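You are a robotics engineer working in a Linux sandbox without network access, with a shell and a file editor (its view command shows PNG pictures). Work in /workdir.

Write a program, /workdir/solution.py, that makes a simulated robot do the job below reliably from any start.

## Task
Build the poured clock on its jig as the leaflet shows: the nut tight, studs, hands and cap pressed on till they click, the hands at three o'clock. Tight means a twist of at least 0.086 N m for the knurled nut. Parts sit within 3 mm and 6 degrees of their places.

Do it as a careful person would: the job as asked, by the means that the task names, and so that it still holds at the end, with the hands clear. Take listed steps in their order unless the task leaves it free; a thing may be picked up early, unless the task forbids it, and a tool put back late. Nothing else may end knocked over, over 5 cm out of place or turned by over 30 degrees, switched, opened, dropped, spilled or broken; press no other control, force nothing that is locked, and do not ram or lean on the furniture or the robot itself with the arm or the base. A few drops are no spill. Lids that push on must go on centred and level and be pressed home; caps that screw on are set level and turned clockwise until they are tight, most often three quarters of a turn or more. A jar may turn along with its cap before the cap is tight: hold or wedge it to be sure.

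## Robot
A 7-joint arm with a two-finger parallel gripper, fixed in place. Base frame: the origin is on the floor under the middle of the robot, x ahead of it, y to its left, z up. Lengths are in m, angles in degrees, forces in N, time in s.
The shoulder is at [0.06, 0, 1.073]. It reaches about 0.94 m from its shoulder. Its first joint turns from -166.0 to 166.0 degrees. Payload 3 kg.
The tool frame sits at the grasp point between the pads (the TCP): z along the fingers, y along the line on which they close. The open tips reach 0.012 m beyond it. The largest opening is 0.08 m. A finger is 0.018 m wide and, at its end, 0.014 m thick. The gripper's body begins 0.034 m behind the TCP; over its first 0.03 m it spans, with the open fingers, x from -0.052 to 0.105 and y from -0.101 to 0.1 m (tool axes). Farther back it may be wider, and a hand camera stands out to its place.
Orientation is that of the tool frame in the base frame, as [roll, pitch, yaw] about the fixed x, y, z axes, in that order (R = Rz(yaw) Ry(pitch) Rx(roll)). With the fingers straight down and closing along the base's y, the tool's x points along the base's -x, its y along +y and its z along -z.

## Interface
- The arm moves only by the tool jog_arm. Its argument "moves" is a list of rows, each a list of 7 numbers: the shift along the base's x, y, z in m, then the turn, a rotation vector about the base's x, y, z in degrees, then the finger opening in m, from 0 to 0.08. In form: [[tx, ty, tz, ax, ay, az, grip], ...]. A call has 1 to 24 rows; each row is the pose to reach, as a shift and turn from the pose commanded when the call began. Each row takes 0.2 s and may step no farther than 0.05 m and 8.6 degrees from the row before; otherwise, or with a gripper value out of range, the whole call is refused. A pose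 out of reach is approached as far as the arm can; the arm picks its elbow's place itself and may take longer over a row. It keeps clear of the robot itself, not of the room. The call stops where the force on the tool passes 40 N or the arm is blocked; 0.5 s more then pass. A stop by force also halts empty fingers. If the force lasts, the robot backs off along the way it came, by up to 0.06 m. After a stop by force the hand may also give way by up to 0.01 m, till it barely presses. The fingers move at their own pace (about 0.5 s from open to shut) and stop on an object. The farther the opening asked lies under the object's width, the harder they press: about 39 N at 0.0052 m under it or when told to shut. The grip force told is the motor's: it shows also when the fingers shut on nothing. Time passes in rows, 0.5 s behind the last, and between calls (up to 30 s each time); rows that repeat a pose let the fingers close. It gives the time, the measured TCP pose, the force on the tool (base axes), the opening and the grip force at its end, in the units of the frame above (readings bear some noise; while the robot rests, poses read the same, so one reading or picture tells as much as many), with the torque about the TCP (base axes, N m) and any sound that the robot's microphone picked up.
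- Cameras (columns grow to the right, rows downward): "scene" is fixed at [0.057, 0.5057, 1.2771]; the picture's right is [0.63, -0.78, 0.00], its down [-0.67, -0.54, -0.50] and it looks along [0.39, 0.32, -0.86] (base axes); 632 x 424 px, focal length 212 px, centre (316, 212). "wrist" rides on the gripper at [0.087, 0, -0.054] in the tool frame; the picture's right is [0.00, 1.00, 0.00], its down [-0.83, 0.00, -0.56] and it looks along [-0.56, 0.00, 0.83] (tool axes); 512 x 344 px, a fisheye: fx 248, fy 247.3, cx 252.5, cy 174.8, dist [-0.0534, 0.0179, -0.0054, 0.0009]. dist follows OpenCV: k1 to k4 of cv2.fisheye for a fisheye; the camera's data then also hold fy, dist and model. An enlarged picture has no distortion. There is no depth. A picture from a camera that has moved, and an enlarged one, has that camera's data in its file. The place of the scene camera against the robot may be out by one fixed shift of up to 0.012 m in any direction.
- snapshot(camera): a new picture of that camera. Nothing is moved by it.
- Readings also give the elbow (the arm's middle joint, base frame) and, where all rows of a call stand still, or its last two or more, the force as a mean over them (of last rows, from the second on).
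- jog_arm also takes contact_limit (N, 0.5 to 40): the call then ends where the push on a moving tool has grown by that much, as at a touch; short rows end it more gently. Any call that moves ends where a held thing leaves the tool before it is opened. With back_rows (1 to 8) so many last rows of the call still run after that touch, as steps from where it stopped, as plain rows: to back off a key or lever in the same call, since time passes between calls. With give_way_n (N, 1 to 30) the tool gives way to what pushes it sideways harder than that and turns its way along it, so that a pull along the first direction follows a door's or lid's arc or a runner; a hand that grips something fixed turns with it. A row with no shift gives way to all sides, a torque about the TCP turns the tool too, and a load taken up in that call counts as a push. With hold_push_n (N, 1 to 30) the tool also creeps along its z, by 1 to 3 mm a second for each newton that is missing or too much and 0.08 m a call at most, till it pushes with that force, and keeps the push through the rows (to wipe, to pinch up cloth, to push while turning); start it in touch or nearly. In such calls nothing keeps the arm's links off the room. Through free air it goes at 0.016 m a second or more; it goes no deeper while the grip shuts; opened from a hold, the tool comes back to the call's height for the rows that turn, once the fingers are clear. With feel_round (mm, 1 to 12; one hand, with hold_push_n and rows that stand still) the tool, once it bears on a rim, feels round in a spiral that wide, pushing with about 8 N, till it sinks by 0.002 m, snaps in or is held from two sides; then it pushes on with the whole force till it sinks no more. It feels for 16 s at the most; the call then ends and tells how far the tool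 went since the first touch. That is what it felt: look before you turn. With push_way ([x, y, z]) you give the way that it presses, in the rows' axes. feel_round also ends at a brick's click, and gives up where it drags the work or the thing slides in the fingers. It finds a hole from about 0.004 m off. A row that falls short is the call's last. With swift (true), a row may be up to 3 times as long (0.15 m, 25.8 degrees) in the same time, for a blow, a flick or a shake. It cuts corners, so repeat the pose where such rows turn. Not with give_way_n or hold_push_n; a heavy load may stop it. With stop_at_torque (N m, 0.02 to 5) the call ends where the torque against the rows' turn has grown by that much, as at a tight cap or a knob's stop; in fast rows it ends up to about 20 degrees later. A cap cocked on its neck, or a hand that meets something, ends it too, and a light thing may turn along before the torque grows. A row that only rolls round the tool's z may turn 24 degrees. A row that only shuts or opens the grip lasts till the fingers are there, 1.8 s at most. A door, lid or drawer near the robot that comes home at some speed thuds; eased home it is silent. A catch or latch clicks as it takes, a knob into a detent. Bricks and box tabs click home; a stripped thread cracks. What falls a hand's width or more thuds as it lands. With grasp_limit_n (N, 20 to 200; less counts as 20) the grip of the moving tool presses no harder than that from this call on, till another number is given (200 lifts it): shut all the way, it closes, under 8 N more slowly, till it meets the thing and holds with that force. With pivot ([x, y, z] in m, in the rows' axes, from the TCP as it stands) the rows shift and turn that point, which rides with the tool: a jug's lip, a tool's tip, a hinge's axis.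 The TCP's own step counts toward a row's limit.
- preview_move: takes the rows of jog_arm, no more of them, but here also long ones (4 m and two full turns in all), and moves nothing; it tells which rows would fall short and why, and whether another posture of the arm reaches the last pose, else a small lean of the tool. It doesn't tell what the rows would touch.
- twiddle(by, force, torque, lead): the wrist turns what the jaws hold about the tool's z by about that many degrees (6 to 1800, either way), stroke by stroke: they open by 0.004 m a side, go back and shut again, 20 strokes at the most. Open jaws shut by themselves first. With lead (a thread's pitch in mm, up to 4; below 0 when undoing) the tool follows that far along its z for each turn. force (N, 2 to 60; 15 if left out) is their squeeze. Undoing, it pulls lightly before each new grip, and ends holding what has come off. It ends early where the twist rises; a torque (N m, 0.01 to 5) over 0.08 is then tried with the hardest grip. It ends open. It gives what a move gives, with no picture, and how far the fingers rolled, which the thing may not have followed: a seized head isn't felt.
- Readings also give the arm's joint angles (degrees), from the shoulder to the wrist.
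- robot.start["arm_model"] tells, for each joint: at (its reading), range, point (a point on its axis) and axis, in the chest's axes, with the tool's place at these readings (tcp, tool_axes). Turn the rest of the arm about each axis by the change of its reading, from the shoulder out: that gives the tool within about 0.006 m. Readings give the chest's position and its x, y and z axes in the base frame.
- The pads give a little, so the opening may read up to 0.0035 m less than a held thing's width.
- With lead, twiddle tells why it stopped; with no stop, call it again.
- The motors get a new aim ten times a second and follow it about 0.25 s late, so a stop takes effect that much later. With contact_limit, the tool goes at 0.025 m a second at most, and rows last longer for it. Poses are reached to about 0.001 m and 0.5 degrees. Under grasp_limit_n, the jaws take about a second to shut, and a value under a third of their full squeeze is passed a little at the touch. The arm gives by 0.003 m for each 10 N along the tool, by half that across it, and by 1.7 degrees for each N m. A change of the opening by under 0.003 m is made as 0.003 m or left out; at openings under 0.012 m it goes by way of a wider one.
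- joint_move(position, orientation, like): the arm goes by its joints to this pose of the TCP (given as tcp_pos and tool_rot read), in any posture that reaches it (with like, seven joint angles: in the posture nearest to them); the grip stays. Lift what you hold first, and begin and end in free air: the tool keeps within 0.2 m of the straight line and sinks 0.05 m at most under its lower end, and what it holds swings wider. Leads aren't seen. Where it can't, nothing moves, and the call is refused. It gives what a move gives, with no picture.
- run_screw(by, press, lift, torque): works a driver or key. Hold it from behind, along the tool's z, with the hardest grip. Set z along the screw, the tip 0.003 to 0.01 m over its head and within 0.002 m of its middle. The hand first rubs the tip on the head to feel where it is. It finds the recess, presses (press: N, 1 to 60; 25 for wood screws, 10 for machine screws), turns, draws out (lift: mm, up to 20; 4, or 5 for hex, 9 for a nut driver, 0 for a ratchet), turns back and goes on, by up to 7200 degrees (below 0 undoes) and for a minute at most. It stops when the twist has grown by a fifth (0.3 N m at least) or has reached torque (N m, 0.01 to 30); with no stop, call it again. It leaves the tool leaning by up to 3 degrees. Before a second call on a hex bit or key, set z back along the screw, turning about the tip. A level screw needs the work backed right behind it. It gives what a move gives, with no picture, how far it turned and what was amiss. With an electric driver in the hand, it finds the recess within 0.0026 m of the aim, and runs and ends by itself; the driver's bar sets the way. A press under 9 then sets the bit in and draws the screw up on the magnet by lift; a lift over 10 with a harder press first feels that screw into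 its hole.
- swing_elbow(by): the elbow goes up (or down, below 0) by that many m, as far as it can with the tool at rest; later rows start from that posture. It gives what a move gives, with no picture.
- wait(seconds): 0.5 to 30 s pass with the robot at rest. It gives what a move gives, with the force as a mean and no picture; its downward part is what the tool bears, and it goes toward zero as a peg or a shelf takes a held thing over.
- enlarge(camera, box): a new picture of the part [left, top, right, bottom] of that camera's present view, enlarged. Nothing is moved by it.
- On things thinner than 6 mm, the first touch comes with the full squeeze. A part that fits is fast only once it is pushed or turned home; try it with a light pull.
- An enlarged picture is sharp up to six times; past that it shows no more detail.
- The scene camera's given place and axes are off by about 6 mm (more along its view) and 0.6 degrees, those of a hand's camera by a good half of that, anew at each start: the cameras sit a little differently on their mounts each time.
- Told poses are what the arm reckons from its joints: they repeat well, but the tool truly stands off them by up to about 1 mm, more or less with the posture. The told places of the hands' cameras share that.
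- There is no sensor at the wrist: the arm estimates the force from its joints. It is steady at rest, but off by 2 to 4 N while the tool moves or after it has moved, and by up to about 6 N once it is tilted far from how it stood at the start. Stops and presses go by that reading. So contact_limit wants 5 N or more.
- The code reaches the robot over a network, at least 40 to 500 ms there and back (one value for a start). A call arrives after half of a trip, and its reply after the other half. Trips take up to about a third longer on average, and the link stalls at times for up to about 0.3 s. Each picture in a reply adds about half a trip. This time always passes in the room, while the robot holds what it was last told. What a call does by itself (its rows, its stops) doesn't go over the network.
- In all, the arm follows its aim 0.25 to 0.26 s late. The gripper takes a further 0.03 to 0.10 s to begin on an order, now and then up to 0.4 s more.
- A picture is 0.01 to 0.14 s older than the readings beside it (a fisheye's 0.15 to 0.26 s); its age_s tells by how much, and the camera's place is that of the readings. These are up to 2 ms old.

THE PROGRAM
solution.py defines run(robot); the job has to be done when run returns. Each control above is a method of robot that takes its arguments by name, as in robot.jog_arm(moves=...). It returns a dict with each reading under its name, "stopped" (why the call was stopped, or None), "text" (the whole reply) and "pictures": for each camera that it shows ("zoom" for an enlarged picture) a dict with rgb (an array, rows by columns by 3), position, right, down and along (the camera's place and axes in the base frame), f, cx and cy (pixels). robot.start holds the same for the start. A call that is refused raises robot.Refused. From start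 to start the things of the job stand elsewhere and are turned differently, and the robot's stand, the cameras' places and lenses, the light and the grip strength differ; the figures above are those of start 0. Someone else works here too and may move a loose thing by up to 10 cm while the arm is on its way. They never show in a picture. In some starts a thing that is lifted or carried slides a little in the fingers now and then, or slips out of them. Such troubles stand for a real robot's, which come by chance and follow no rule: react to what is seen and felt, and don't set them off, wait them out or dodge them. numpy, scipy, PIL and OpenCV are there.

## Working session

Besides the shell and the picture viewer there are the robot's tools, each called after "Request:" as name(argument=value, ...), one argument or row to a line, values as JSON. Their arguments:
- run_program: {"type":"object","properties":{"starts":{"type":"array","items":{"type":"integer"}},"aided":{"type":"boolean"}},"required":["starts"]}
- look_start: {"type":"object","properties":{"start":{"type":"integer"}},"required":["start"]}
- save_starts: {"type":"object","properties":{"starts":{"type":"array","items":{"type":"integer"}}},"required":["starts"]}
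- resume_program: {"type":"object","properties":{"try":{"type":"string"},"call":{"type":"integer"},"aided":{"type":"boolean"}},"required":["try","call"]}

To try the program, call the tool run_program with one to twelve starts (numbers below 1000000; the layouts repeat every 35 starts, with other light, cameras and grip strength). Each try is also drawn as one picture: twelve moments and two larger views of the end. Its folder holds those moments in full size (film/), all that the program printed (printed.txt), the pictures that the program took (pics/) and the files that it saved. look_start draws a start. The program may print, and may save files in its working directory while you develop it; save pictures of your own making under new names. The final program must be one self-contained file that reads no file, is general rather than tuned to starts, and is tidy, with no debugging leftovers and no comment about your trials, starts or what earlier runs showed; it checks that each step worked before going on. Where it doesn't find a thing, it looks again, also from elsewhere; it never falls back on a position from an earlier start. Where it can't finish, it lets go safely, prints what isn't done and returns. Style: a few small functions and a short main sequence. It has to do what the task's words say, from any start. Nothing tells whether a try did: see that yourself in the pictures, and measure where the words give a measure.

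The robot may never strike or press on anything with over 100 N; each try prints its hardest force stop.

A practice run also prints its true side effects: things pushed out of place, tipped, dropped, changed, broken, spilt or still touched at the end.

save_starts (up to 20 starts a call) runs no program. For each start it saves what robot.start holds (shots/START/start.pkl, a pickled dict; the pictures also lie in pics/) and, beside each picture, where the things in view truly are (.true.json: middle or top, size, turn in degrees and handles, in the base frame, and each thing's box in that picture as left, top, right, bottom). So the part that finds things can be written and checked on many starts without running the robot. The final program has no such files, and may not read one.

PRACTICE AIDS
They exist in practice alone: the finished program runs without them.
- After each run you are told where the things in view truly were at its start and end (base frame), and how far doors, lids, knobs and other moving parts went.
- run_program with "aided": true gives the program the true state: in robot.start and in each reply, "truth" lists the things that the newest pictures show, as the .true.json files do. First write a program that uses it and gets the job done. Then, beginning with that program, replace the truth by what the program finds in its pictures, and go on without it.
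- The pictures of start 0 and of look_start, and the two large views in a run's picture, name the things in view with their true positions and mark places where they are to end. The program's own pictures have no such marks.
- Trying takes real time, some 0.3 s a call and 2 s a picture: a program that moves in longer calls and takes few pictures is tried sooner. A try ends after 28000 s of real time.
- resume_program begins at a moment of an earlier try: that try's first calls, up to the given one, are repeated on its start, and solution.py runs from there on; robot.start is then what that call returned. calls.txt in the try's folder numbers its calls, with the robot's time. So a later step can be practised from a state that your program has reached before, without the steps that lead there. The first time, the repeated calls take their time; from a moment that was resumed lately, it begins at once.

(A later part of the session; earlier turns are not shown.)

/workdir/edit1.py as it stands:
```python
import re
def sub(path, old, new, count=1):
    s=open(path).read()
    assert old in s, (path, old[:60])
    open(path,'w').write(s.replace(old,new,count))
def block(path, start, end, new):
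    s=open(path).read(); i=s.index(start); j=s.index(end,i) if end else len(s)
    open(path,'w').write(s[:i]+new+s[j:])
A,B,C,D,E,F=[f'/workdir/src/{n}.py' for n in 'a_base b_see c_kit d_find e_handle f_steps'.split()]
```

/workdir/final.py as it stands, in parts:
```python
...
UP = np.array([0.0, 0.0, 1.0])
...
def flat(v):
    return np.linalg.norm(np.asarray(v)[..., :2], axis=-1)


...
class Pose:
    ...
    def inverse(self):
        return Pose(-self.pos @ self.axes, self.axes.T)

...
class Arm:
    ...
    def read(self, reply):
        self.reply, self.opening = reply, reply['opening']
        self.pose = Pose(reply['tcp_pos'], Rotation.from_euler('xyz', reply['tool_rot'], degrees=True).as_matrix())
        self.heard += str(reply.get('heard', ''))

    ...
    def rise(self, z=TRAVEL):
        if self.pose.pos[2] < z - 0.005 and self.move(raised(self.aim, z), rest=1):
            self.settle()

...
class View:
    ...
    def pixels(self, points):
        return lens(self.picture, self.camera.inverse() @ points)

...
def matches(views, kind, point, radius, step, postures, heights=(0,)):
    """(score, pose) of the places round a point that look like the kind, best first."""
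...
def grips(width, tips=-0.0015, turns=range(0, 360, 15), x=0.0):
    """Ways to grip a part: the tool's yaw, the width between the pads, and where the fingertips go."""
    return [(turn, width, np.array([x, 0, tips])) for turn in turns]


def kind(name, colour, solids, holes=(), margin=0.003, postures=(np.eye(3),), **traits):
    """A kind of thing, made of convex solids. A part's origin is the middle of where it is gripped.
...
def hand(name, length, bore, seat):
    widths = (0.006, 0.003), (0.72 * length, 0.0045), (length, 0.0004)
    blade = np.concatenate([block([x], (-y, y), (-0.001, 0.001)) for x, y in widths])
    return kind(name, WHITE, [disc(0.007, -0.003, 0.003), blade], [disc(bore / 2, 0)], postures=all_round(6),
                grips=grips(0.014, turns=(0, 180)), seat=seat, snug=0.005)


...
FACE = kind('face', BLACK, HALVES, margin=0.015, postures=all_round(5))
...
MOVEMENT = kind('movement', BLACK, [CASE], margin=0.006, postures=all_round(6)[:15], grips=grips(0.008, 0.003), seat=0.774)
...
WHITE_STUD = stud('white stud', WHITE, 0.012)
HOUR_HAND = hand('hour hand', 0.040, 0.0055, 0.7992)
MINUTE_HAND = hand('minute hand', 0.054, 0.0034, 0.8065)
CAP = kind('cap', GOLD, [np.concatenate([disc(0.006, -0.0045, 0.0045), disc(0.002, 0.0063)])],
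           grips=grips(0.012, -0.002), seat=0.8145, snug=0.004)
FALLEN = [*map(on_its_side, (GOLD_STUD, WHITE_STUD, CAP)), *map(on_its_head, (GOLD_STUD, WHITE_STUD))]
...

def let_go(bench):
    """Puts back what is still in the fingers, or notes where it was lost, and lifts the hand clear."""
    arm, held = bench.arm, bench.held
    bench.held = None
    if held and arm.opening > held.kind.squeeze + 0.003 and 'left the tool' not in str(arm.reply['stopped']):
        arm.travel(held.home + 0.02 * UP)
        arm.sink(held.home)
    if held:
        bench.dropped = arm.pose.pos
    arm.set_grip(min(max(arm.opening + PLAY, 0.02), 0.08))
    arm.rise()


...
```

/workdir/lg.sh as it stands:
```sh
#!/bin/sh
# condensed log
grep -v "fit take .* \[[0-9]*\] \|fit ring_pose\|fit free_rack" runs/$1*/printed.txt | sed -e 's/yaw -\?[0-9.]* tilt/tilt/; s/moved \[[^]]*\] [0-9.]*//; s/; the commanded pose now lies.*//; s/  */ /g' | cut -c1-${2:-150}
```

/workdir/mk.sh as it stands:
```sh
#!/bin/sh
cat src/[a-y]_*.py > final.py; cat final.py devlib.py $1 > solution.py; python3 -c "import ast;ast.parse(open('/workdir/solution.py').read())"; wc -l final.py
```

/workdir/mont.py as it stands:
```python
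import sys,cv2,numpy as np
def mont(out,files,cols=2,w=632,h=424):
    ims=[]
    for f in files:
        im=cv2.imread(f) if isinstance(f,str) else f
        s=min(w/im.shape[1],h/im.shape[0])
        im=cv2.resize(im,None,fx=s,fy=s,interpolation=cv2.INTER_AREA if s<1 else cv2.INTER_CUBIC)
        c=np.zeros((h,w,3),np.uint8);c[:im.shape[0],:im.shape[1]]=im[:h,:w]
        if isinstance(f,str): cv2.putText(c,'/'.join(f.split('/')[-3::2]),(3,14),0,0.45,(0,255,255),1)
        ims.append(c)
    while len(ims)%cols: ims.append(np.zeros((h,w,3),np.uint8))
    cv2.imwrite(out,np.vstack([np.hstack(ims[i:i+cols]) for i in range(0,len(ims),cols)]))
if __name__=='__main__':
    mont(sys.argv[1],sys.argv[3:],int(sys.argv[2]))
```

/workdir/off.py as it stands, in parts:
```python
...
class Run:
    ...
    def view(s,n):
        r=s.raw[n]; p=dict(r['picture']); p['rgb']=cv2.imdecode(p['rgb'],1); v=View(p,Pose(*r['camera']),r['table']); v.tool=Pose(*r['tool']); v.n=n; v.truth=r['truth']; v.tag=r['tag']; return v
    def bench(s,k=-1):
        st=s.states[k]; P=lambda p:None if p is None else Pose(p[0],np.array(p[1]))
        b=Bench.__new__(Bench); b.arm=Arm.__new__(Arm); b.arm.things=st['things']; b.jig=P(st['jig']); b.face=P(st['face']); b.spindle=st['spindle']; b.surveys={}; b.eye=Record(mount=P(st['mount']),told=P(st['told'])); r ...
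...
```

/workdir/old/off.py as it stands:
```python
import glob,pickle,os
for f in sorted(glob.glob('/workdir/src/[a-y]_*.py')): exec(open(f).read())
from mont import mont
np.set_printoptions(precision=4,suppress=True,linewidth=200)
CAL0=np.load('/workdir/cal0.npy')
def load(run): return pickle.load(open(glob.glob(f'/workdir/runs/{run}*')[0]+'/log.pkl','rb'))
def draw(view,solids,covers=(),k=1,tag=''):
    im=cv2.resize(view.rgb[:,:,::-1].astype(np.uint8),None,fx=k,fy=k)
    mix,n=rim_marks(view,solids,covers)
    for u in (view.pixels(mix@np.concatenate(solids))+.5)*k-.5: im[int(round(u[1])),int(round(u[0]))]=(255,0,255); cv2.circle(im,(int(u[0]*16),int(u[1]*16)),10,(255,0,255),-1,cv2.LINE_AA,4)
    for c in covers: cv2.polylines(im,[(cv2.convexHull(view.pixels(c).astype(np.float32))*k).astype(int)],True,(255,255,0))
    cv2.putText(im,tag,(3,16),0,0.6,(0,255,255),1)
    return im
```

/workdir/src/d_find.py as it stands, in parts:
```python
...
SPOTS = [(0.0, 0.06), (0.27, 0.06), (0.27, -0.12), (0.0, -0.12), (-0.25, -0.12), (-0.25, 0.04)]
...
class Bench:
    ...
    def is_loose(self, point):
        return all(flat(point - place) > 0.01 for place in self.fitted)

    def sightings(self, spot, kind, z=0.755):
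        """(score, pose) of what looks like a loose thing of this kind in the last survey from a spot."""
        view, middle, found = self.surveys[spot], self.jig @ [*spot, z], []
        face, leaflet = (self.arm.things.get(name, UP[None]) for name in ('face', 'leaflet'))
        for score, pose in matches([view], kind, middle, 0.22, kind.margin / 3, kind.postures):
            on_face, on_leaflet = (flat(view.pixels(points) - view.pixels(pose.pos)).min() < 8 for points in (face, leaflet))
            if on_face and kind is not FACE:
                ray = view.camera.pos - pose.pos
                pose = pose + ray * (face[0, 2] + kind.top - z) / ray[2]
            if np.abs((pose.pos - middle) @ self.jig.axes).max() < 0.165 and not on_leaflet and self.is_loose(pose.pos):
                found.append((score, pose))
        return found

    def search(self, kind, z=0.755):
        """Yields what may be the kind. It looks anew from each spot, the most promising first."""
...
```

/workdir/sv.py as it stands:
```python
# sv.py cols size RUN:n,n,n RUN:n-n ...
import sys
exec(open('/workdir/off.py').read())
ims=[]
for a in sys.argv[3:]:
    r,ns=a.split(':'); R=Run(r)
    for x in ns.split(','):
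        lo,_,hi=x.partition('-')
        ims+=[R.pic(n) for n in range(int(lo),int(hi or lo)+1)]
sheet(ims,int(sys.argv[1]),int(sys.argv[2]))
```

Request:
resume_program(
  try="028_start5",
  call=507,
  aided=true,
)

```text
start 5: the program ran to its end; ended at 1776 s after 89 calls; force stops 0; side effects: none; picture: runs/029_start5/film.png
truly, at the start (base frame, m): clock movement middle [0.192, 0.476, 0.769], turned 17.0 degrees; heart clock face middle [0.063, 0.765, 0.776], turned -48.0 degrees; rubber washer middle [0.42, 0.262, 0.758], turned 126.0 degrees; brass washer middle [0.455, 0.214, 0.758], turned 126.0 degrees; gold hour stud middle [0.379, 0.471, 0.755], turned 131.0 degrees; gold hour stud middle [0.401, 0.447, 0.755], turned 131.0 degrees; gold hour stud middle [0.423, 0.422, 0.755], turned 131.0 degrees; gold hour stud middle [0.444, 0.397, 0.755], turned 131.0 degrees; white hour stud middle [0.405, 0.665, 0.748], turned -121.0 degrees; white hour stud middle [0.483, 0.536, 0.748], turned 45.0 degrees; white hour stud middle [0.522, 0.518, 0.748], turned -63.0 degrees; white hour stud middle [0.545, 0.491, 0.748], turned 66.0 degrees; white hour stud middle [0.474, 0.615, 0.748], turned -6.0 degrees; white hour stud middle [0.453, 0.637, 0.748], turned -139.0 degrees; white hour stud middle [0.523, 0.572, 0.748], turned 167.0 degrees; knurled nut middle [0.46, 0.292, 0.761], turned 126.0 degrees
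truly, at the end (base frame, m): heart clock face middle [0.303, 0.586, 0.781], turned -45.0 degrees; gold hour stud middle [0.264, 0.548, 0.786], turned 129.0 degrees; gold hour stud middle [0.349, 0.548, 0.786], turned 84.0 degrees; gold hour stud middle [0.35, 0.632, 0.786], turned 83.0 degrees; gold hour stud middle [0.265, 0.633, 0.786], turned 162.0 degrees; white hour stud middle [0.249, 0.575, 0.786], turned -91.0 degrees; white hour stud middle [0.249, 0.606, 0.786], turned 75.0 degrees; white hour stud middle [0.365, 0.574, 0.786], turned -53.0 degrees; white hour stud middle [0.322, 0.532, 0.786], turned 81.0 degrees; white hour stud middle [0.323, 0.648, 0.786], turned 82.0 degrees; white hour stud middle [0.291, 0.532, 0.786], turned 99.0 degrees; white hour stud middle [0.292, 0.648, 0.786], turned -158.0 degrees; white hour stud middle [0.365, 0.605, 0.786], turned -135.0 degrees; knurled nut middle [0.307, 0.59, 0.79], turned 123.0 degrees; hour hand middle [0.319, 0.579, 0.8], turned -45.0 degrees; minute hand middle [0.324, 0.607, 0.807], turned -46.0 degrees
0.559  0.2833 0.7596] yaw 36.2 tilt 0.0 q 1.00 
[551 1685]   fit examine white stud lying [15, 16] [0.5585 0.2834 0.7625] yaw 31.6 tilt 0.0 q 0.59 
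[551 1685]   fit examine white stud inverted [15, 16] [0.5578 0.2823 0.7625] yaw 0.0 tilt 0.0 q 0.62 
[551 1685]   grip at [ 0.395 -0.039  0.76 ] yaw -9 lean 0 shift 0 tips -1.5 w 0.014 clear [192. 188. 169. 153. 140.] over -210
[553 1702]   fit take minute hand [15, 16, 17] [0.5589 0.2833 0.7599] yaw 36.1 tilt 1.4 q 1.00 moved [-0.1 -0.1  0.4] 1.4 
[553 1702]   fit take minute hand [17] [0.5589 0.2833 0.7598] yaw 36.1 tilt 1.5 q 1.00 moved [ 0.   0.  -0.1] 0.1 
[558 1713]   fit look_at_held minute hand [18] [0.3066 0.5897 0.8337] yaw 45.1 tilt 0.9 q 0.75 moved [ 0.1 -0.  -0.2] 1.2 
[558 1713]   held [-0.0463 -0.106  10.5361] w 0.0129 37.0 aim-pose [0.7358 0.4909 0.1326] [56, 34, 12, 107, -10, 40, 29]
[560 1717]   lowered: tool-goal [-0.4305 -0.1827  0.7674] F [0.3, 2.1, 2.1]
[561 1718]    # jog_arm [0.307, 0.5901, 0.8176] F [-1.0, -0.6, 8.6] w 0.0129  
[562 1720]    # jog_arm [0.3073, 0.5906, 0.8176] F [-0.9, -1.9, 12.2] w 0.0129  
[563 1721]    # jog_arm [0.307, 0.5908, 0.8163] F [-1.5, -2.8, 15.5] w 0.0129  {'heard': 'snap'}
[564 1722]   pressed True [-0.0305 -0.0827 -0.5326]
[570 1729]   fit set_hand minute hand [19, 20] [0.3071 0.59   0.8059] yaw 44.3 tilt 0.8 q 0.79 moved [-0.2 -0.3 -0.6] 0.8 
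[570 1729] == set_cap
[576 1738]   fit examine cap upright [22, 23] [0.4953 0.2432 0.7616] yaw 0.1 tilt 0.0 q 1.00 
[576 1738]   grip at [ 0.378 -0.113  0.762] yaw -30 lean 0 shift 0 tips -2.0 w 0.012 clear [210. 203. 172. 181. 155.] over -284
[578 1748]   fit take cap [22, 23, 24] [0.4952 0.2432 0.7615] yaw 0.0 tilt 0.7 q 0.98 moved [-0.1 -0.  -0.1] 0.7 
[578 1748]   fit take cap [24] [0.4951 0.2431 0.7616] yaw 0.0 tilt 0.7 q 1.00 moved [-0.1 -0.1  0.1] 0.0 
[583 1759]   fit look_at_held cap [25] [0.3077 0.5902 0.8357] yaw 45.0 tilt 0.3 q 0.60 moved [ 0.2 -0.2  0.2] 0.2 
[583 1759]   held [ 0.0907 -0.3039  9.2288] w 0.0109 37.3 aim-pose [-0.1912 -0.0941  0.0223] [55, 34, 13, 107, -11, 40, 14]
[585 1763]   lowered: tool-goal [0.226  0.1646 1.3714] F [-1.2, 1.1, 4.7]
[586 1764]    # jog_arm [0.3075, 0.5909, 0.825] F [-1.9, -1.0, 9.6] w 0.0109  
[587 1766]    # jog_arm [0.3074, 0.591, 0.8242] F [-2.2, -3.0, 13.8] w 0.0109  {'heard': 'snap'}
[588 1767]   pressed True [-0.174  -0.3354  0.1714]
[594 1774]   fit set_cap cap [26, 27] [0.307  0.5902 0.8165] yaw 0.0 tilt 0.1 q 1.00 moved [-0.3 -0.1  2. ] 0.1 
[595 1776] end
```

View /workdir/runs/029_start5/film.png

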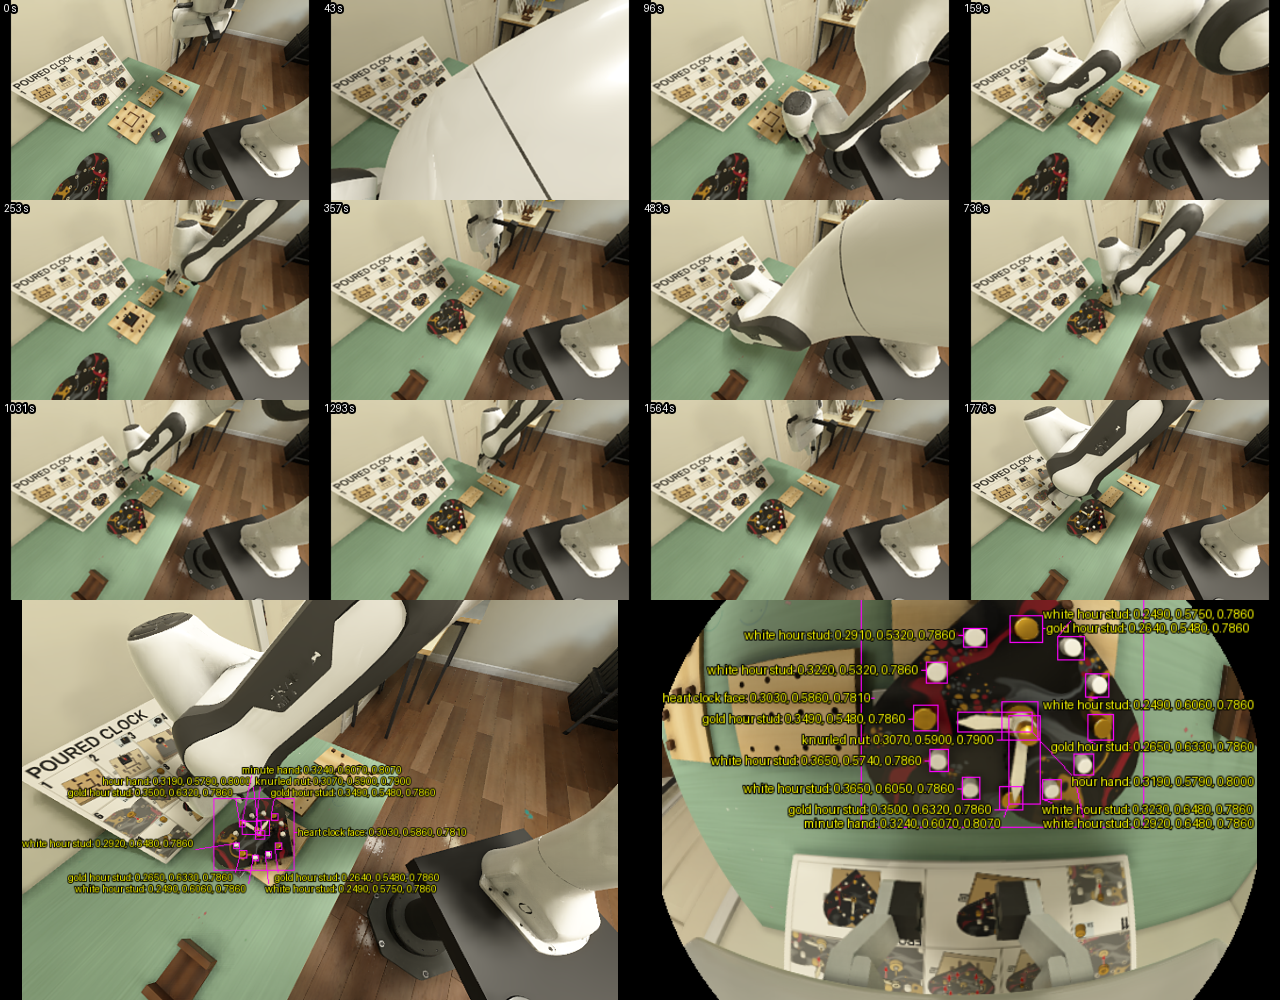

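```bash
cd /workdir && ./lg.sh 029_start5 170 | head -34; python3 sv.py 4 480 029_start5:19,20,26,27
```

```text
[520 1530] == set_hand hour hand 3
[526 1575] fit examine white stud upright [8, 9] [0.4964 0.3243 0.7628] tilt 0.0 q 0.58 
[526 1575] fit examine hour hand upright [8, 9] [0.4974 0.3254 0.7595] tilt 0.0 q 0.98 
[526 1575] fit examine white stud lying [8, 9] [0.4973 0.3252 0.7634] tilt 0.0 q 0.57 
[526 1575] fit examine white stud inverted [8, 9] [0.4964 0.3243 0.7621] tilt 0.0 q 0.58 
[526 1575] grip at [ 0.322 -0.053 0.759] yaw 80 lean 0 shift 0 tips -1.5 w 0.014 clear [191. 178. 123. 170. 127.] over -238
[528 1594] fit take hour hand [8, 9, 10] [0.4975 0.3259 0.7589] tilt 1.6 q 0.94 
[533 1605] fit look_at_held hour hand [11] [0.3074 0.5906 0.8346] tilt 1.0 q 0.93 
[533 1605] held [-0.0618 -0.2764 9.6032] w 0.0129 37.1 aim-pose [ 0.2189 -0.1935 0.4332] [41, 37, 29, 106, -25, 43, -52]
[535 1609] # jog_arm [0.3077, 0.5908, 0.8151] F [0.4, 0.4, 1.1] w 0.0129 stopped in row 7: touch
[536 1626] # jog_arm [0.3068, 0.5912, 0.8101] F [1.5, -1.6, 9.7] w 0.0129 {'the tool went since the first touch': [-0.0005, 0.0001, -0.005]}
[537 1628] lowered: tool-goal [-0.1 0.3 1.297] F [0.8, -1.1, 10.4]
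[538 1629] # jog_arm [0.3071, 0.5912, 0.8088] F [0.1, -3.8, 14.3] w 0.0129 {'heard': 'snap'}
[539 1630] pressed True [0.3 0. 0.097]
[545 1640] fit set_hand hour hand [12, 13] [0.307 0.591 0.7994] tilt 0.2 q 0.92 
[545 1640] == set_hand minute hand 12
[551 1685] fit examine white stud upright [15, 16] [0.5587 0.2832 0.7633] tilt 27.8 q 0.67 
[551 1685] fit examine hour hand upright [15, 16] [0.5591 0.2835 0.7592] tilt 0.0 q 0.83 
[551 1685] fit examine minute hand upright [15, 16] [0.559 0.2833 0.7596] tilt 0.0 q 1.00 
[551 1685] fit examine white stud lying [15, 16] [0.5585 0.2834 0.7625] tilt 0.0 q 0.59 
[551 1685] fit examine white stud inverted [15, 16] [0.5578 0.2823 0.7625] tilt 0.0 q 0.62 
[551 1685] grip at [ 0.395 -0.039 0.76 ] yaw -9 lean 0 shift 0 tips -1.5 w 0.014 clear [192. 188. 169. 153. 140.] over -210
[553 1702] fit take minute hand [15, 16, 17] [0.5589 0.2833 0.7599] tilt 1.4 q 1.00 
[558 1713] fit look_at_held minute hand [18] [0.3066 0.5897 0.8337] tilt 0.9 q 0.75 
[558 1713] held [-0.0463 -0.106 10.5361] w 0.0129 37.0 aim-pose [0.7358 0.4909 0.1326] [56, 34, 12, 107, -10, 40, 29]
[560 1717] lowered: tool-goal [-0.4305 -0.1827 0.7674] F [0.3, 2.1, 2.1]
[561 1718] # jog_arm [0.307, 0.5901, 0.8176] F [-1.0, -0.6, 8.6] w 0.0129 
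[562 1720] # jog_arm [0.3073, 0.5906, 0.8176] F [-0.9, -1.9, 12.2] w 0.0129 
[563 1721] # jog_arm [0.307, 0.5908, 0.8163] F [-1.5, -2.8, 15.5] w 0.0129 {'heard': 'snap'}
[564 1722] pressed True [-0.0305 -0.0827 -0.5326]
[570 1729] fit set_hand minute hand [19, 20] [0.3071 0.59 0.8059] tilt 0.8 q 0.79 
[570 1729] == set_cap
[576 1738] fit examine cap upright [22, 23] [0.4953 0.2432 0.7616] tilt 0.0 q 1.00 
[576 1738] grip at [ 0.378 -0.113 0.762] yaw -30 lean 0 shift 0 tips -2.0 w 0.012 clear [210. 203. 172. 181. 155.] over -284
```

View /workdir/pics/m.png

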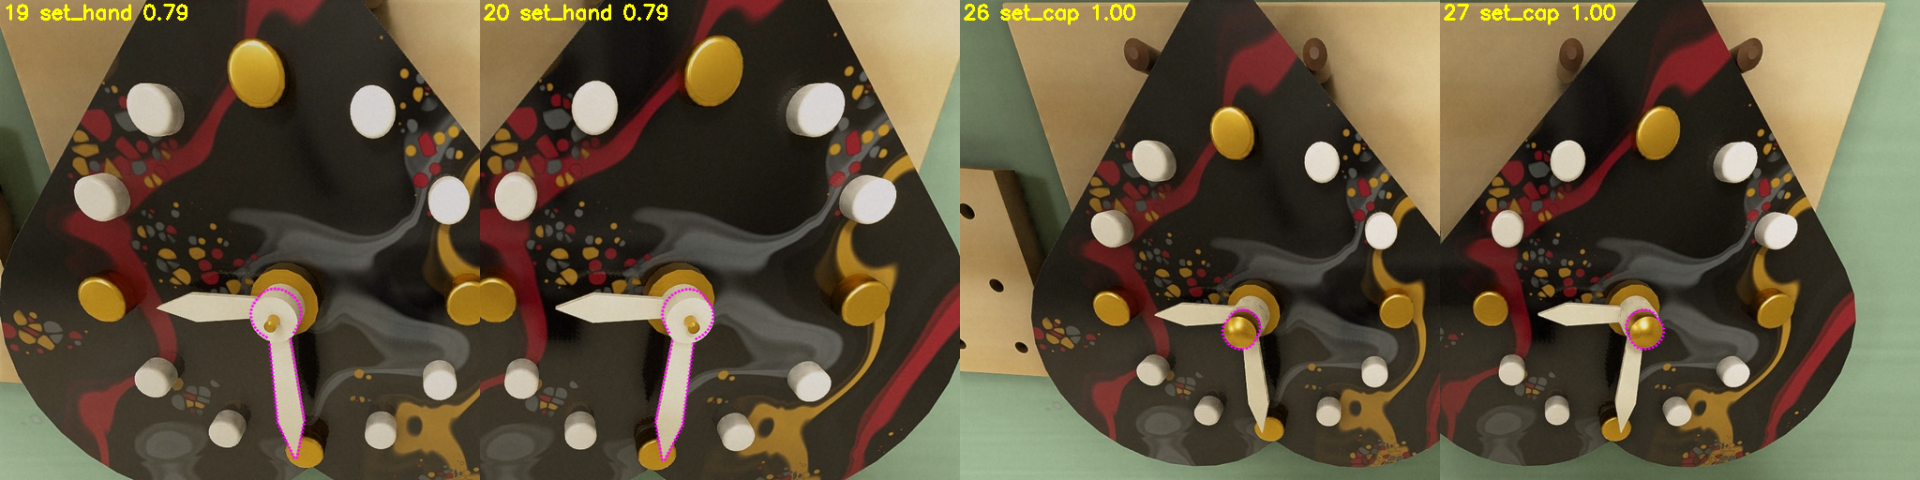

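```bash
cd /workdir && cat > e3.py <<'EOF'
from edit1 import *
sub(D,"matches([view], kind, middle, 0.22, kind.margin / 3, kind.postures)","matches([view], kind, middle, 0.22, max(kind.margin / 3, kind.size / 27), kind.postures)")
sub(C,"grips=grips(0.014, turns=(0, 180))","grips=grips(0.014, -0.0025, (0, 180))")
sub(C,"seat=0.8145, snug=0.004","seat=0.815, snug=0.004")
sub(F,"    let_go(bench)\n","    let_go(bench)\n    bench.arm.rise(0.95)\n")
EOF
python3 e3.py && ./mk.sh && cat > t8.py <<'EOF'
exec(open('/workdir/off.py').read())
R=Run('029_start5'); b=R.bench(0); b.fitted=[]
for n,spot in zip(range(1,7),SPOTS): b.surveys[spot]=R.view(n)
for k in (HOUR_HAND,MINUTE_HAND,CAP,WHITE_STUD,FACE,MOVEMENT):
    t=time.time()
    for spot in SPOTS: print(k.name,spot,[(round(float(s),2),np.round(b.jig.inverse()@p.pos,3).tolist()) for s,p in b.sightings(spot,k)[:3]])
    print(time.time()-t)
EOF
python3 t8.py
```

```text
1127 final.py
hour hand (0.0, 0.06) [(0.41, [-0.025, 0.008, 0.788]), (0.37, [-0.061, 0.016, 0.788]), (0.31, [-0.016, 0.037, 0.788])]
hour hand (0.27, 0.06) [(0.64, [0.322, -0.054, 0.755]), (0.56, [0.397, -0.041, 0.755]), (0.48, [0.404, 0.011, 0.755])]
hour hand (0.27, -0.12) [(0.74, [0.322, -0.052, 0.755]), (0.64, [0.397, -0.036, 0.755]), (0.5, [0.405, 0.016, 0.755])]
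hour hand (0.0, -0.12) [(0.34, [-0.026, 0.032, 0.788]), (0.34, [-0.098, -0.009, 0.788]), (0.33, [-0.074, -0.035, 0.788])]
hour hand (-0.25, -0.12) [(0.31, [-0.33, -0.261, 0.755])]
hour hand (-0.25, 0.04) []
17.53953218460083
minute hand (0.0, 0.06) [(0.37, [-0.065, 0.019, 0.788]), (0.36, [-0.021, 0.005, 0.788]), (0.3, [-0.032, -0.053, 0.788])]
minute hand (0.27, 0.06) [(0.73, [0.396, -0.04, 0.755]), (0.54, [0.322, -0.055, 0.755]), (0.53, [0.402, -0.004, 0.755])]
minute hand (0.27, -0.12) [(0.67, [0.396, -0.039, 0.755]), (0.54, [0.322, -0.051, 0.755]), (0.52, [0.402, -0.003, 0.755])]
minute hand (0.0, -0.12) [(0.4, [0.068, 0.044, 0.788]), (0.39, [0.136, -0.264, 0.755]), (0.34, [-0.053, -0.028, 0.788])]
minute hand (-0.25, -0.12) [(0.34, [-0.321, -0.27, 0.755])]
minute hand (-0.25, 0.04) []
6.111718416213989
cap (0.0, 0.06) [(0.58, [-0.04, 0.045, 0.791]), (0.56, [-0.003, -0.06, 0.791]), (0.55, [-0.039, 0.061, 0.791])]
cap (0.27, 0.06) []
cap (0.27, -0.12) [(0.61, [0.38, -0.111, 0.755])]
cap (0.0, -0.12) [(0.56, [-0.041, 0.043, 0.791]), (0.51, [-0.003, -0.059, 0.791]), (0.5, [-0.052, -0.016, 0.791])]
cap (-0.25, -0.12) []
cap (-0.25, 0.04) []
0.7092227935791016
white stud (0.0, 0.06) [(0.87, [0.052, -0.031, 0.79]), (0.85, [0.052, 0.029, 0.79]), (0.84, [0.029, -0.053, 0.79])]
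white stud (0.27, 0.06) [(0.61, [0.397, -0.041, 0.755]), (0.6, [0.322, -0.055, 0.755]), (0.48, [0.35, -0.058, 0.755])]
white stud (0.27, -0.12) [(0.62, [0.397, -0.038, 0.755]), (0.57, [0.322, -0.051, 0.755]), (0.53, [0.348, -0.056, 0.755])]
white stud (0.0, -0.12) [(0.77, [0.052, -0.03, 0.79]), (0.72, [0.029, -0.053, 0.79]), (0.72, [0.029, -0.051, 0.79])]
white stud (-0.25, -0.12) [(0.38, [-0.264, -0.212, 0.755])]
white stud (-0.25, 0.04) [(0.41, [-0.103, -0.008, 0.755])]
0.7607698440551758
face (0.0, 0.06) [(0.61, [0.021, 0.018, 0.755])]
face (0.27, 0.06) []
face (0.27, -0.12) []
face (0.0, -0.12) [(0.58, [-0.004, 0.032, 0.755])]
face (-0.25, -0.12) [(0.32, [-0.335, 0.0, 0.755]), (0.27, [-0.261, -0.067, 0.755]), (0.27, [-0.257, -0.063, 0.755])]
face (-0.25, 0.04) [(0.26, [-0.264, -0.073, 0.755]), (0.26, [-0.261, -0.07, 0.755]), (0.26, [-0.257, -0.066, 0.755])]
4.177666187286377
movement (0.0, 0.06) [(0.47, [-0.086, 0.052, 0.783]), (0.47, [-0.002, -0.067, 0.783]), (0.39, [0.066, 0.058, 0.783])]
movement (0.27, 0.06) []
movement (0.27, -0.12) [(0.42, [0.291, -0.263, 0.755]), (0.26, [0.216, -0.264, 0.755])]
movement (0.0, -0.12) [(0.46, [0.086, 0.027, 0.783]), (0.45, [-0.087, 0.023, 0.783]), (0.42, [0.108, -0.264, 0.755])]
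movement (-0.25, -0.12) [(0.47, [-0.316, -0.062, 0.755]), (0.47, [-0.278, -0.061, 0.755]), (0.38, [-0.301, -0.264, 0.755])]
movement (-0.25, 0.04) [(0.47, [-0.318, -0.059, 0.755]), (0.44, [-0.277, -0.032, 0.755])]
3.0974485874176025
```

```bash
cd /workdir && cat > e3.py <<'EOF'
from edit1 import *
block(D,"    def sightings(","    def search(",'''    def sightings(self, spot, kind, z=0.755):
        """(score, pose) of what looks like a loose thing of this kind in the last survey from a spot."""
        view, middle, found = self.surveys[spot], self.jig @ [*spot, z], []
        face, leaflet = (self.arm.things.get(name, UP[None]) for name in ('face', 'leaflet'))
        painted = view.pixels(face), view.pixels(leaflet)
        for score, pose in matches([view], kind, middle, 0.22, max(kind.margin / 3, kind.size / 27), kind.postures):
            on_face, on_leaflet = (flat(pixels - view.pixels(pose.pos)).min() < 8 for pixels in painted)
            if on_face and kind is not FACE:
                ray = view.camera.pos - pose.pos
                score, pose = 0.85 * score, pose + ray * (face[0, 2] + kind.top - z) / ray[2]
            if np.abs((pose.pos - middle) @ self.jig.axes).max() < 0.165 and not on_leaflet and self.is_loose(pose.pos):
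                found.append((score, pose))
        return sorted(found, key=lambda sighting: -sighting[0])

''')
EOF
python3 e3.py && ./mk.sh && python3 t8.py | grep -v "("
```

```text
1128 final.py
16.592530250549316
6.0144195556640625
0.722710371017456
0.7424712181091309
3.9789340496063232
3.251683473587036
```

Request:
run_program(
  starts=[0,1,2,3,4,6,7,8,9,13,14,17],
  aided=true,
)

```text
start 0: the program ran to its end; ended at 1233 s after 444 calls; force stops 1, the hardest at 40 N; side effects: none; picture: runs/030_start0/film.png
truly, at the start (base frame, m): clock movement middle [0.196, 0.361, 0.769], turned 120.0 degrees; heart clock face middle [0.145, 0.674, 0.776], turned -61.0 degrees; rubber washer middle [0.422, 0.179, 0.758], turned 131.0 degrees; brass washer middle [0.461, 0.133, 0.758], turned 131.0 degrees; gold hour stud middle [0.373, 0.443, 0.752], turned -68.0 degrees; gold hour stud middle [0.424, 0.426, 0.748], turned -3.0 degrees; gold hour stud middle [0.381, 0.284, 0.755], turned 138.0 degrees; gold hour stud middle [0.406, 0.261, 0.755], turned 138.0 degrees; white hour stud middle [0.411, 0.461, 0.748], turned 143.0 degrees; white hour stud middle [0.379, 0.33, 0.755], turned 138.0 degrees; white hour stud middle [0.403, 0.308, 0.755], turned 138.0 degrees; white hour stud middle [0.428, 0.286, 0.755], turned 138.0 degrees; white hour stud middle [0.516, 0.438, 0.748], turned -48.0 degrees; white hour stud middle [0.505, 0.496, 0.748], turned -2.0 degrees; white hour stud middle [0.557, 0.446, 0.748], turned 76.0 degrees; white hour stud middle [0.45, 0.311, 0.755], turned 138.0 degrees
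truly, at the end (base frame, m): clock movement middle [0.315, 0.527, 0.787], turned -45.0 degrees; heart clock face middle [0.304, 0.516, 0.781], turned -45.0 degrees; gold hour stud middle [0.266, 0.478, 0.786], turned 131.0 degrees; gold hour stud middle [0.265, 0.561, 0.793], turned -112.0 degrees; gold hour stud middle [0.35, 0.477, 0.786], turned -173.0 degrees; gold hour stud middle [0.351, 0.562, 0.786], turned -173.0 degrees; white hour stud middle [0.357, 0.305, 0.755], turned 68.0 degrees; white hour stud middle [0.379, 0.329, 0.755], turned 139.0 degrees; white hour stud middle [0.403, 0.308, 0.755], turned 138.0 degrees; white hour stud middle [0.428, 0.286, 0.755], turned 138.0 degrees; white hour stud middle [0.516, 0.438, 0.748], turned -48.0 degrees; white hour stud middle [0.505, 0.496, 0.748], turned -2.0 degrees; white hour stud middle [0.557, 0.446, 0.748], turned 76.0 degrees; white hour stud middle [0.45, 0.31, 0.755], turned 138.0 degrees; knurled nut middle [0.308, 0.52, 0.79], turned 151.0 degrees; hour hand middle [0.505, 0.235, 0.76], turned -49.0 degrees
arm [0.1834, 0.3955, 0.778] F [-0.2, 0.1, -0.5] w 0.0 stopped in row 9: the held thing left the tool; the commanded pose is  
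put_in: it slipped out of the fingers
[419 1183]   fit examine gold stud upright [116, 117] [0.2044 0.417  0.7457] yaw -0.1 tilt 0.0 q 0.95 | true [-0.4  1.   2.3] yaw -113.0 tilt 180 z [0.74, 0.756]
[419 1183]   fit examine gold stud inverted [116, 117] [0.2044 0.417  0.7449] yaw -0.1 tilt 0.0 q 0.95 | true [-0.4  1.   3.1] yaw -113.0 tilt 180 z [0.74, 0.756]
[419 1183]   grip at [-0.001 -0.145  0.746] yaw 15 lean 0 shift 0 tips -1.5 w 0.015 clear [25. 20. 14. 11. 62.] over -335
[421 1194]   fit take gold stud [116, 117, 118] [0.2044 0.4171 0.7455] yaw -0.1 tilt 0.2 q 0.96 moved [-0.1  0.1 -0.3] 0.2 | true [-0.4  0.9  2.5] yaw -113.0 tilt 180 z [0.74, 0.756]
[421 1194]   fit take gold stud [118] [0.2042 0.4171 0.7456] yaw -0.1 tilt 0.2 q 1.00 moved [-0.2 -0.1  0.2] 0.0 | true [-0.2  0.9  2.4] yaw -113.0 tilt 180 z [0.74, 0.756]
[426 1204]   fit look_at_held gold stud [119] [0.2652 0.5617 0.8112] yaw -0.1 tilt 0.1 q 0.59 moved [-0.  -0.   0.4] 0.1 | true [-0.2  0.3  2.8] yaw -113.0 tilt 180 z [0.806, 0.822]
[426 1204]   held [0.1379 0.0015 9.78  ] w 0.0137 38.5 aim-pose [ 0.0398 -0.3338  0.5331] [39, 36, 31, 115, -30, 38, 30]
[428 1208]    # jog_arm [0.2652, 0.5618, 0.8003] F [-0.2, -0.4, 0.6] w 0.0137 stopped in row 7: touch; the commanded pose now lies on the row's line 
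[428 1208]   lowered: tool-goal [-0.1784  0.2588  1.0212] F [-0.2, -0.4, 0.6]
[429 1210]    # jog_arm [0.2653, 0.562, 0.8002] F [-2.0, -1.0, 8.0] w 0.0137  
[430 1212]    # jog_arm [0.2655, 0.5621, 0.8002] F [-3.2, -4.1, 16.0] w 0.0137  
[431 1213]    # jog_arm [0.2655, 0.5622, 0.8001] F [-2.4, -4.7, 21.7] w 0.0137  
[432 1214]    # jog_arm [0.2655, 0.5623, 0.8001] F [-3.4, -7.7, 28.0] w 0.0137  
[433 1215]   pressed False [ 0.1216 -0.5412  0.8212]
[438 1222]    # jog_arm [0.2653, 0.5611, 0.813] F [-1.8, -0.5, 0.1] w 0.0 stopped in row 4: touch; the commanded pose now lies on the row's line 
[438 1222]   touch 7.0
[439 1225]    # jog_arm [0.2654, 0.5615, 0.8126] F [-4.2, -8.7, 22.0] w 0.0  
[440 1226]    # jog_arm [0.2654, 0.5616, 0.8125] F [-6.2, -9.3, 28.3] w 0.0  
[441 1227]   pressed False [ 0.  -0.1  7. ]
Stopped at the stud at 9: the gold stud does not click. Not done: the stud at 9, the stud at 1, the stud at 2, the stud at 4, the stud at 5, the stud at 7, the stud at 8, the stud at 10, the stud at 11, the hour hand, the minute hand, the cap
[444 1232] end

start 1: the program ran to its end; ended at 355 s after 162 calls; force stops 1, the hardest at 54 N; side effects: none; picture: runs/030_start1/film.png
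truly, at the start (base frame, m): clock movement middle [0.283, 0.473, 0.769], turned -103.0 degrees; heart clock face middle [0.114, 0.82, 0.776], turned -63.0 degrees; rubber washer middle [0.441, 0.384, 0.758], turned 146.0 degrees; brass washer middle [0.491, 0.351, 0.758], turned 146.0 degrees; gold hour stud middle [0.349, 0.624, 0.752], turned -108.0 degrees; gold hour stud middle [0.328, 0.538, 0.748], turned -94.0 degrees; gold hour stud middle [0.416, 0.534, 0.755], turned 135.0 degrees; gold hour stud middle [0.439, 0.511, 0.755], turned 135.0 degrees; knurled nut middle [0.469, 0.426, 0.761], turned 146.0 degrees; hour hand middle [0.506, 0.461, 0.76], turned -34.0 degrees; minute hand middle [0.578, 0.472, 0.76], turned -34.0 degrees; centre cap middle [0.519, 0.392, 0.763], turned 146.0 degrees
truly, at the end (base frame, m): clock movement middle [0.252, 0.725, 0.797], turned -40.0 degrees; heart clock face middle [0.24, 0.715, 0.794], turned -53.0 degrees; brass washer middle [0.491, 0.351, 0.758], turned 146.0 degrees; gold hour stud middle [0.37, 0.581, 0.755], turned 165.0 degrees; gold hour stud middle [0.328, 0.538, 0.748], turned -94.0 degrees; gold hour stud middle [0.416, 0.534, 0.755], turned 135.0 degrees; gold hour stud middle [0.439, 0.511, 0.755], turned 135.0 degrees; white hour stud middle [0.393, 0.604, 0.755], turned 135.0 degrees; white hour stud middle [0.416, 0.581, 0.755], turned 135.0 degrees; white hour stud middle [0.393, 0.557, 0.755], turned 77.0 degrees; white hour stud middle [0.46, 0.716, 0.748], turned 103.0 degrees; white hour stud middle [0.452, 0.665, 0.748], turned 135.0 degrees; knurled nut middle [0.469, 0.426, 0.761], turned 146.0 degrees; hour hand middle [0.506, 0.461, 0.76], turned -34.0 degrees; minute hand middle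 [0.578, 0.472, 0.76], turned -34.0 degrees; centre cap middle [0.519, 0.392, 0.763], turned 146.0 degrees
 upright [44, 45] [0.4412 0.3837 0.758 ] yaw 0.0 tilt 0.0 q 1.00 | true [-0.2  0.3 -0. ] yaw 146.0 tilt 0 z [0.757, 0.76]
[112 233]   grip at [ 0.341 -0.102  0.758] yaw -15 lean 0 shift 0 tips -3.0 w 0.028 clear [216. 202. 146. 199. 158.] over -241
[114 237]   fit take rubber washer [44, 45, 46] [0.4412 0.3838 0.758 ] yaw -0.1 tilt 0.3 q 1.00 moved [-0.   0.1 -0.1] 0.3 | true [-0.2  0.2  0. ] yaw 146.0 tilt 0 z [0.757, 0.76]
[114 237]   fit take rubber washer [46] [0.4411 0.3839 0.758 ] yaw -0.1 tilt 0.3 q 1.00 moved [-0.1  0.1  0.1] 0.0 | true [-0.1  0.1 -0. ] yaw 146.0 tilt 0 z [0.757, 0.76]
[119 248]   fit look_at_held rubber washer [47] [0.2715 0.6972 0.8326] yaw 30.1 tilt 1.5 q 0.84 moved [-0.1  0.1  0.5] 1.4 | true [ 0.5 -0.2  0.4] yaw 176.0 tilt 2 z [0.831, 0.835]
[119 248]   held [0.1152 0.1401 8.5835] w 0.0256 14.2 aim-pose [ 0.1006 -0.4274  0.2884] [67, 48, 7, 81, -7, 51, 17]
[121 254]   lowered: tool-goal [0.478  0.2989 0.4221] F [0.4, 0.3, 1.6]
[126 262]    # jog_arm [0.2721, 0.6971, 0.7893] F [-0.2, 1.9, 2.5] w 0.0115 stopped in row 9: touch; the commanded pose now lies on the row's line 
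[126 262]   touch 0.3
[126 262] == lay_face
[131 276]   fit find_face face [49] [0.1189 0.8241 0.7779] yaw -63.3 tilt 0.0 q 0.86 moved [-1.1  1.2 -2.1] 1.7 | true [  0.1  -1.1 -21.9] yaw -57.0 tilt 0 z [0.74, 0.772]
[133 279]   fit ring_pose face [50] [0.1185 0.8223 0.7801] yaw -63.3 tilt 0.2 q 1.00 moved [-0.4  0.1  0.1] 0.2 | true [  0.5   0.7 -24.1] yaw -57.0 tilt 0 z [0.74, 0.772]
[142 306]   fit face_in_hand face [51, 52] [0.2139 0.6398 0.86  ] yaw -45.8 tilt 9.9 q 0.90 moved [-0.3  0.8 -0.2] 0.8 
[147 324] == measure_face
[151 333]   fit ring_pose face [53, 54] [0.2713 0.6959 0.789 ] yaw -45.3 tilt 2.9 q 1.00 moved [0.7 0.3 1. ] 3.1 | true [-4.3 -4.9 -4. ] yaw -45.0 tilt 3 z [0.776, 0.795]
[154 338]    # jog_arm [0.2586, 0.6799, 0.826] F [1.4, 1.4, 2.4] w 0.0338 stopped in row 1: the force on the tool passed its limit at 54 N (the  
[155 340]    # jog_arm [0.2613, 0.6829, 0.8293] F [4.5, 6.0, 2.9] w 0.003 stopped in row 2: touch; the commanded pose now lies on the row's line 
[155 340]   touch 32.3
Stopped at seating the face: the face does not show where it should. Not done: seating the face, the brass washer, the nut, the stud at 12, the stud at 3, the stud at 6, the stud at 9, the stud at 1, the stud at 2, the stud at 4, the stud at 5, the stud at 7, the stud at 8, the stud at 10, the stud at 11, the hour hand, the minute hand, the cap
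[162 354] end

start 2: the program ran to its end; ended at 821 s after 281 calls; force stops 0; side effects: none; picture: runs/030_start2/film.png
truly, at the start (base frame, m): clock movement middle [0.516, 0.25, 0.769], turned -144.0 degrees; heart clock face middle [0.657, 0.461, 0.776], turned -129.0 degrees; rubber washer middle [0.493, -0.066, 0.758], turned 89.0 degrees; brass washer middle [0.492, -0.126, 0.758], turned 89.0 degrees; gold hour stud middle [0.608, 0.101, 0.755], turned 91.0 degrees; gold hour stud middle [0.609, 0.068, 0.755], turned 91.0 degrees; gold hour stud middle [0.61, 0.035, 0.755], turned 91.0 degrees; gold hour stud middle [0.611, 0.002, 0.755], turned 91.0 degrees; knurled nut middle [0.543, -0.068, 0.761], turned 89.0 degrees; hour hand middle [0.593, -0.08, 0.76], turned -91.0 degrees; minute hand middle [0.64, -0.135, 0.76], turned -91.0 degrees; centre cap middle [0.542, -0.127, 0.763], turned 89.0 degrees; stud rack middle [0.643, 0.052, 0.747], turned -89.0 degrees; parts board middle [0.577, -0.098, 0.75], turned -91.0 degrees
truly, at the end (base frame, m): clock movement middle [0.695, 0.25, 0.787], turned -90.0 degrees; heart clock face middle [0.678, 0.249, 0.781], turned -92.0 degrees; gold hour stud middle [0.608, 0.101, 0.755], turned 91.0 degrees; gold hour stud middle [0.744, 0.247, 0.786], turned 48.0 degrees; gold hour stud middle [0.686, 0.189, 0.791], turned 64.0 degrees; gold hour stud middle [0.611, 0.002, 0.755], turned 91.0 degrees; white hour stud middle [0.641, 0.101, 0.755], turned 91.0 degrees; white hour stud middle [0.785, 0.122, 0.748], turned -141.0 degrees; white hour stud middle [0.643, 0.068, 0.755], turned -164.0 degrees; white hour stud middle [0.644, 0.002, 0.755], turned 91.0 degrees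; white hour stud middle [0.461, 0.249, 0.746], turned -80.0 degrees; white hour stud middle [0.772, 0.04, 0.748], turned 169.0 degrees; white hour stud middle [0.784, 0.076, 0.748], turned 52.0 degrees; white hour stud middle [0.833, 0.054, 0.748], turned -34.0 degrees; knurled nut middle [0.685, 0.25, 0.79], turned 87.0 degrees; hour hand middle [0.593, -0.08, 0.76], turned -92.0 degrees
[ 0.2274  0.0763 -1.8587]
[247 742] == set_stud 3
[254 752]   fit examine gold stud upright [74, 75] [0.6108 0.0348 0.7579] yaw 0.0 tilt 0.0 q 1.00 | true [-0.8  0.2 -2.9] yaw 91.0 tilt 0 z [0.747, 0.763]
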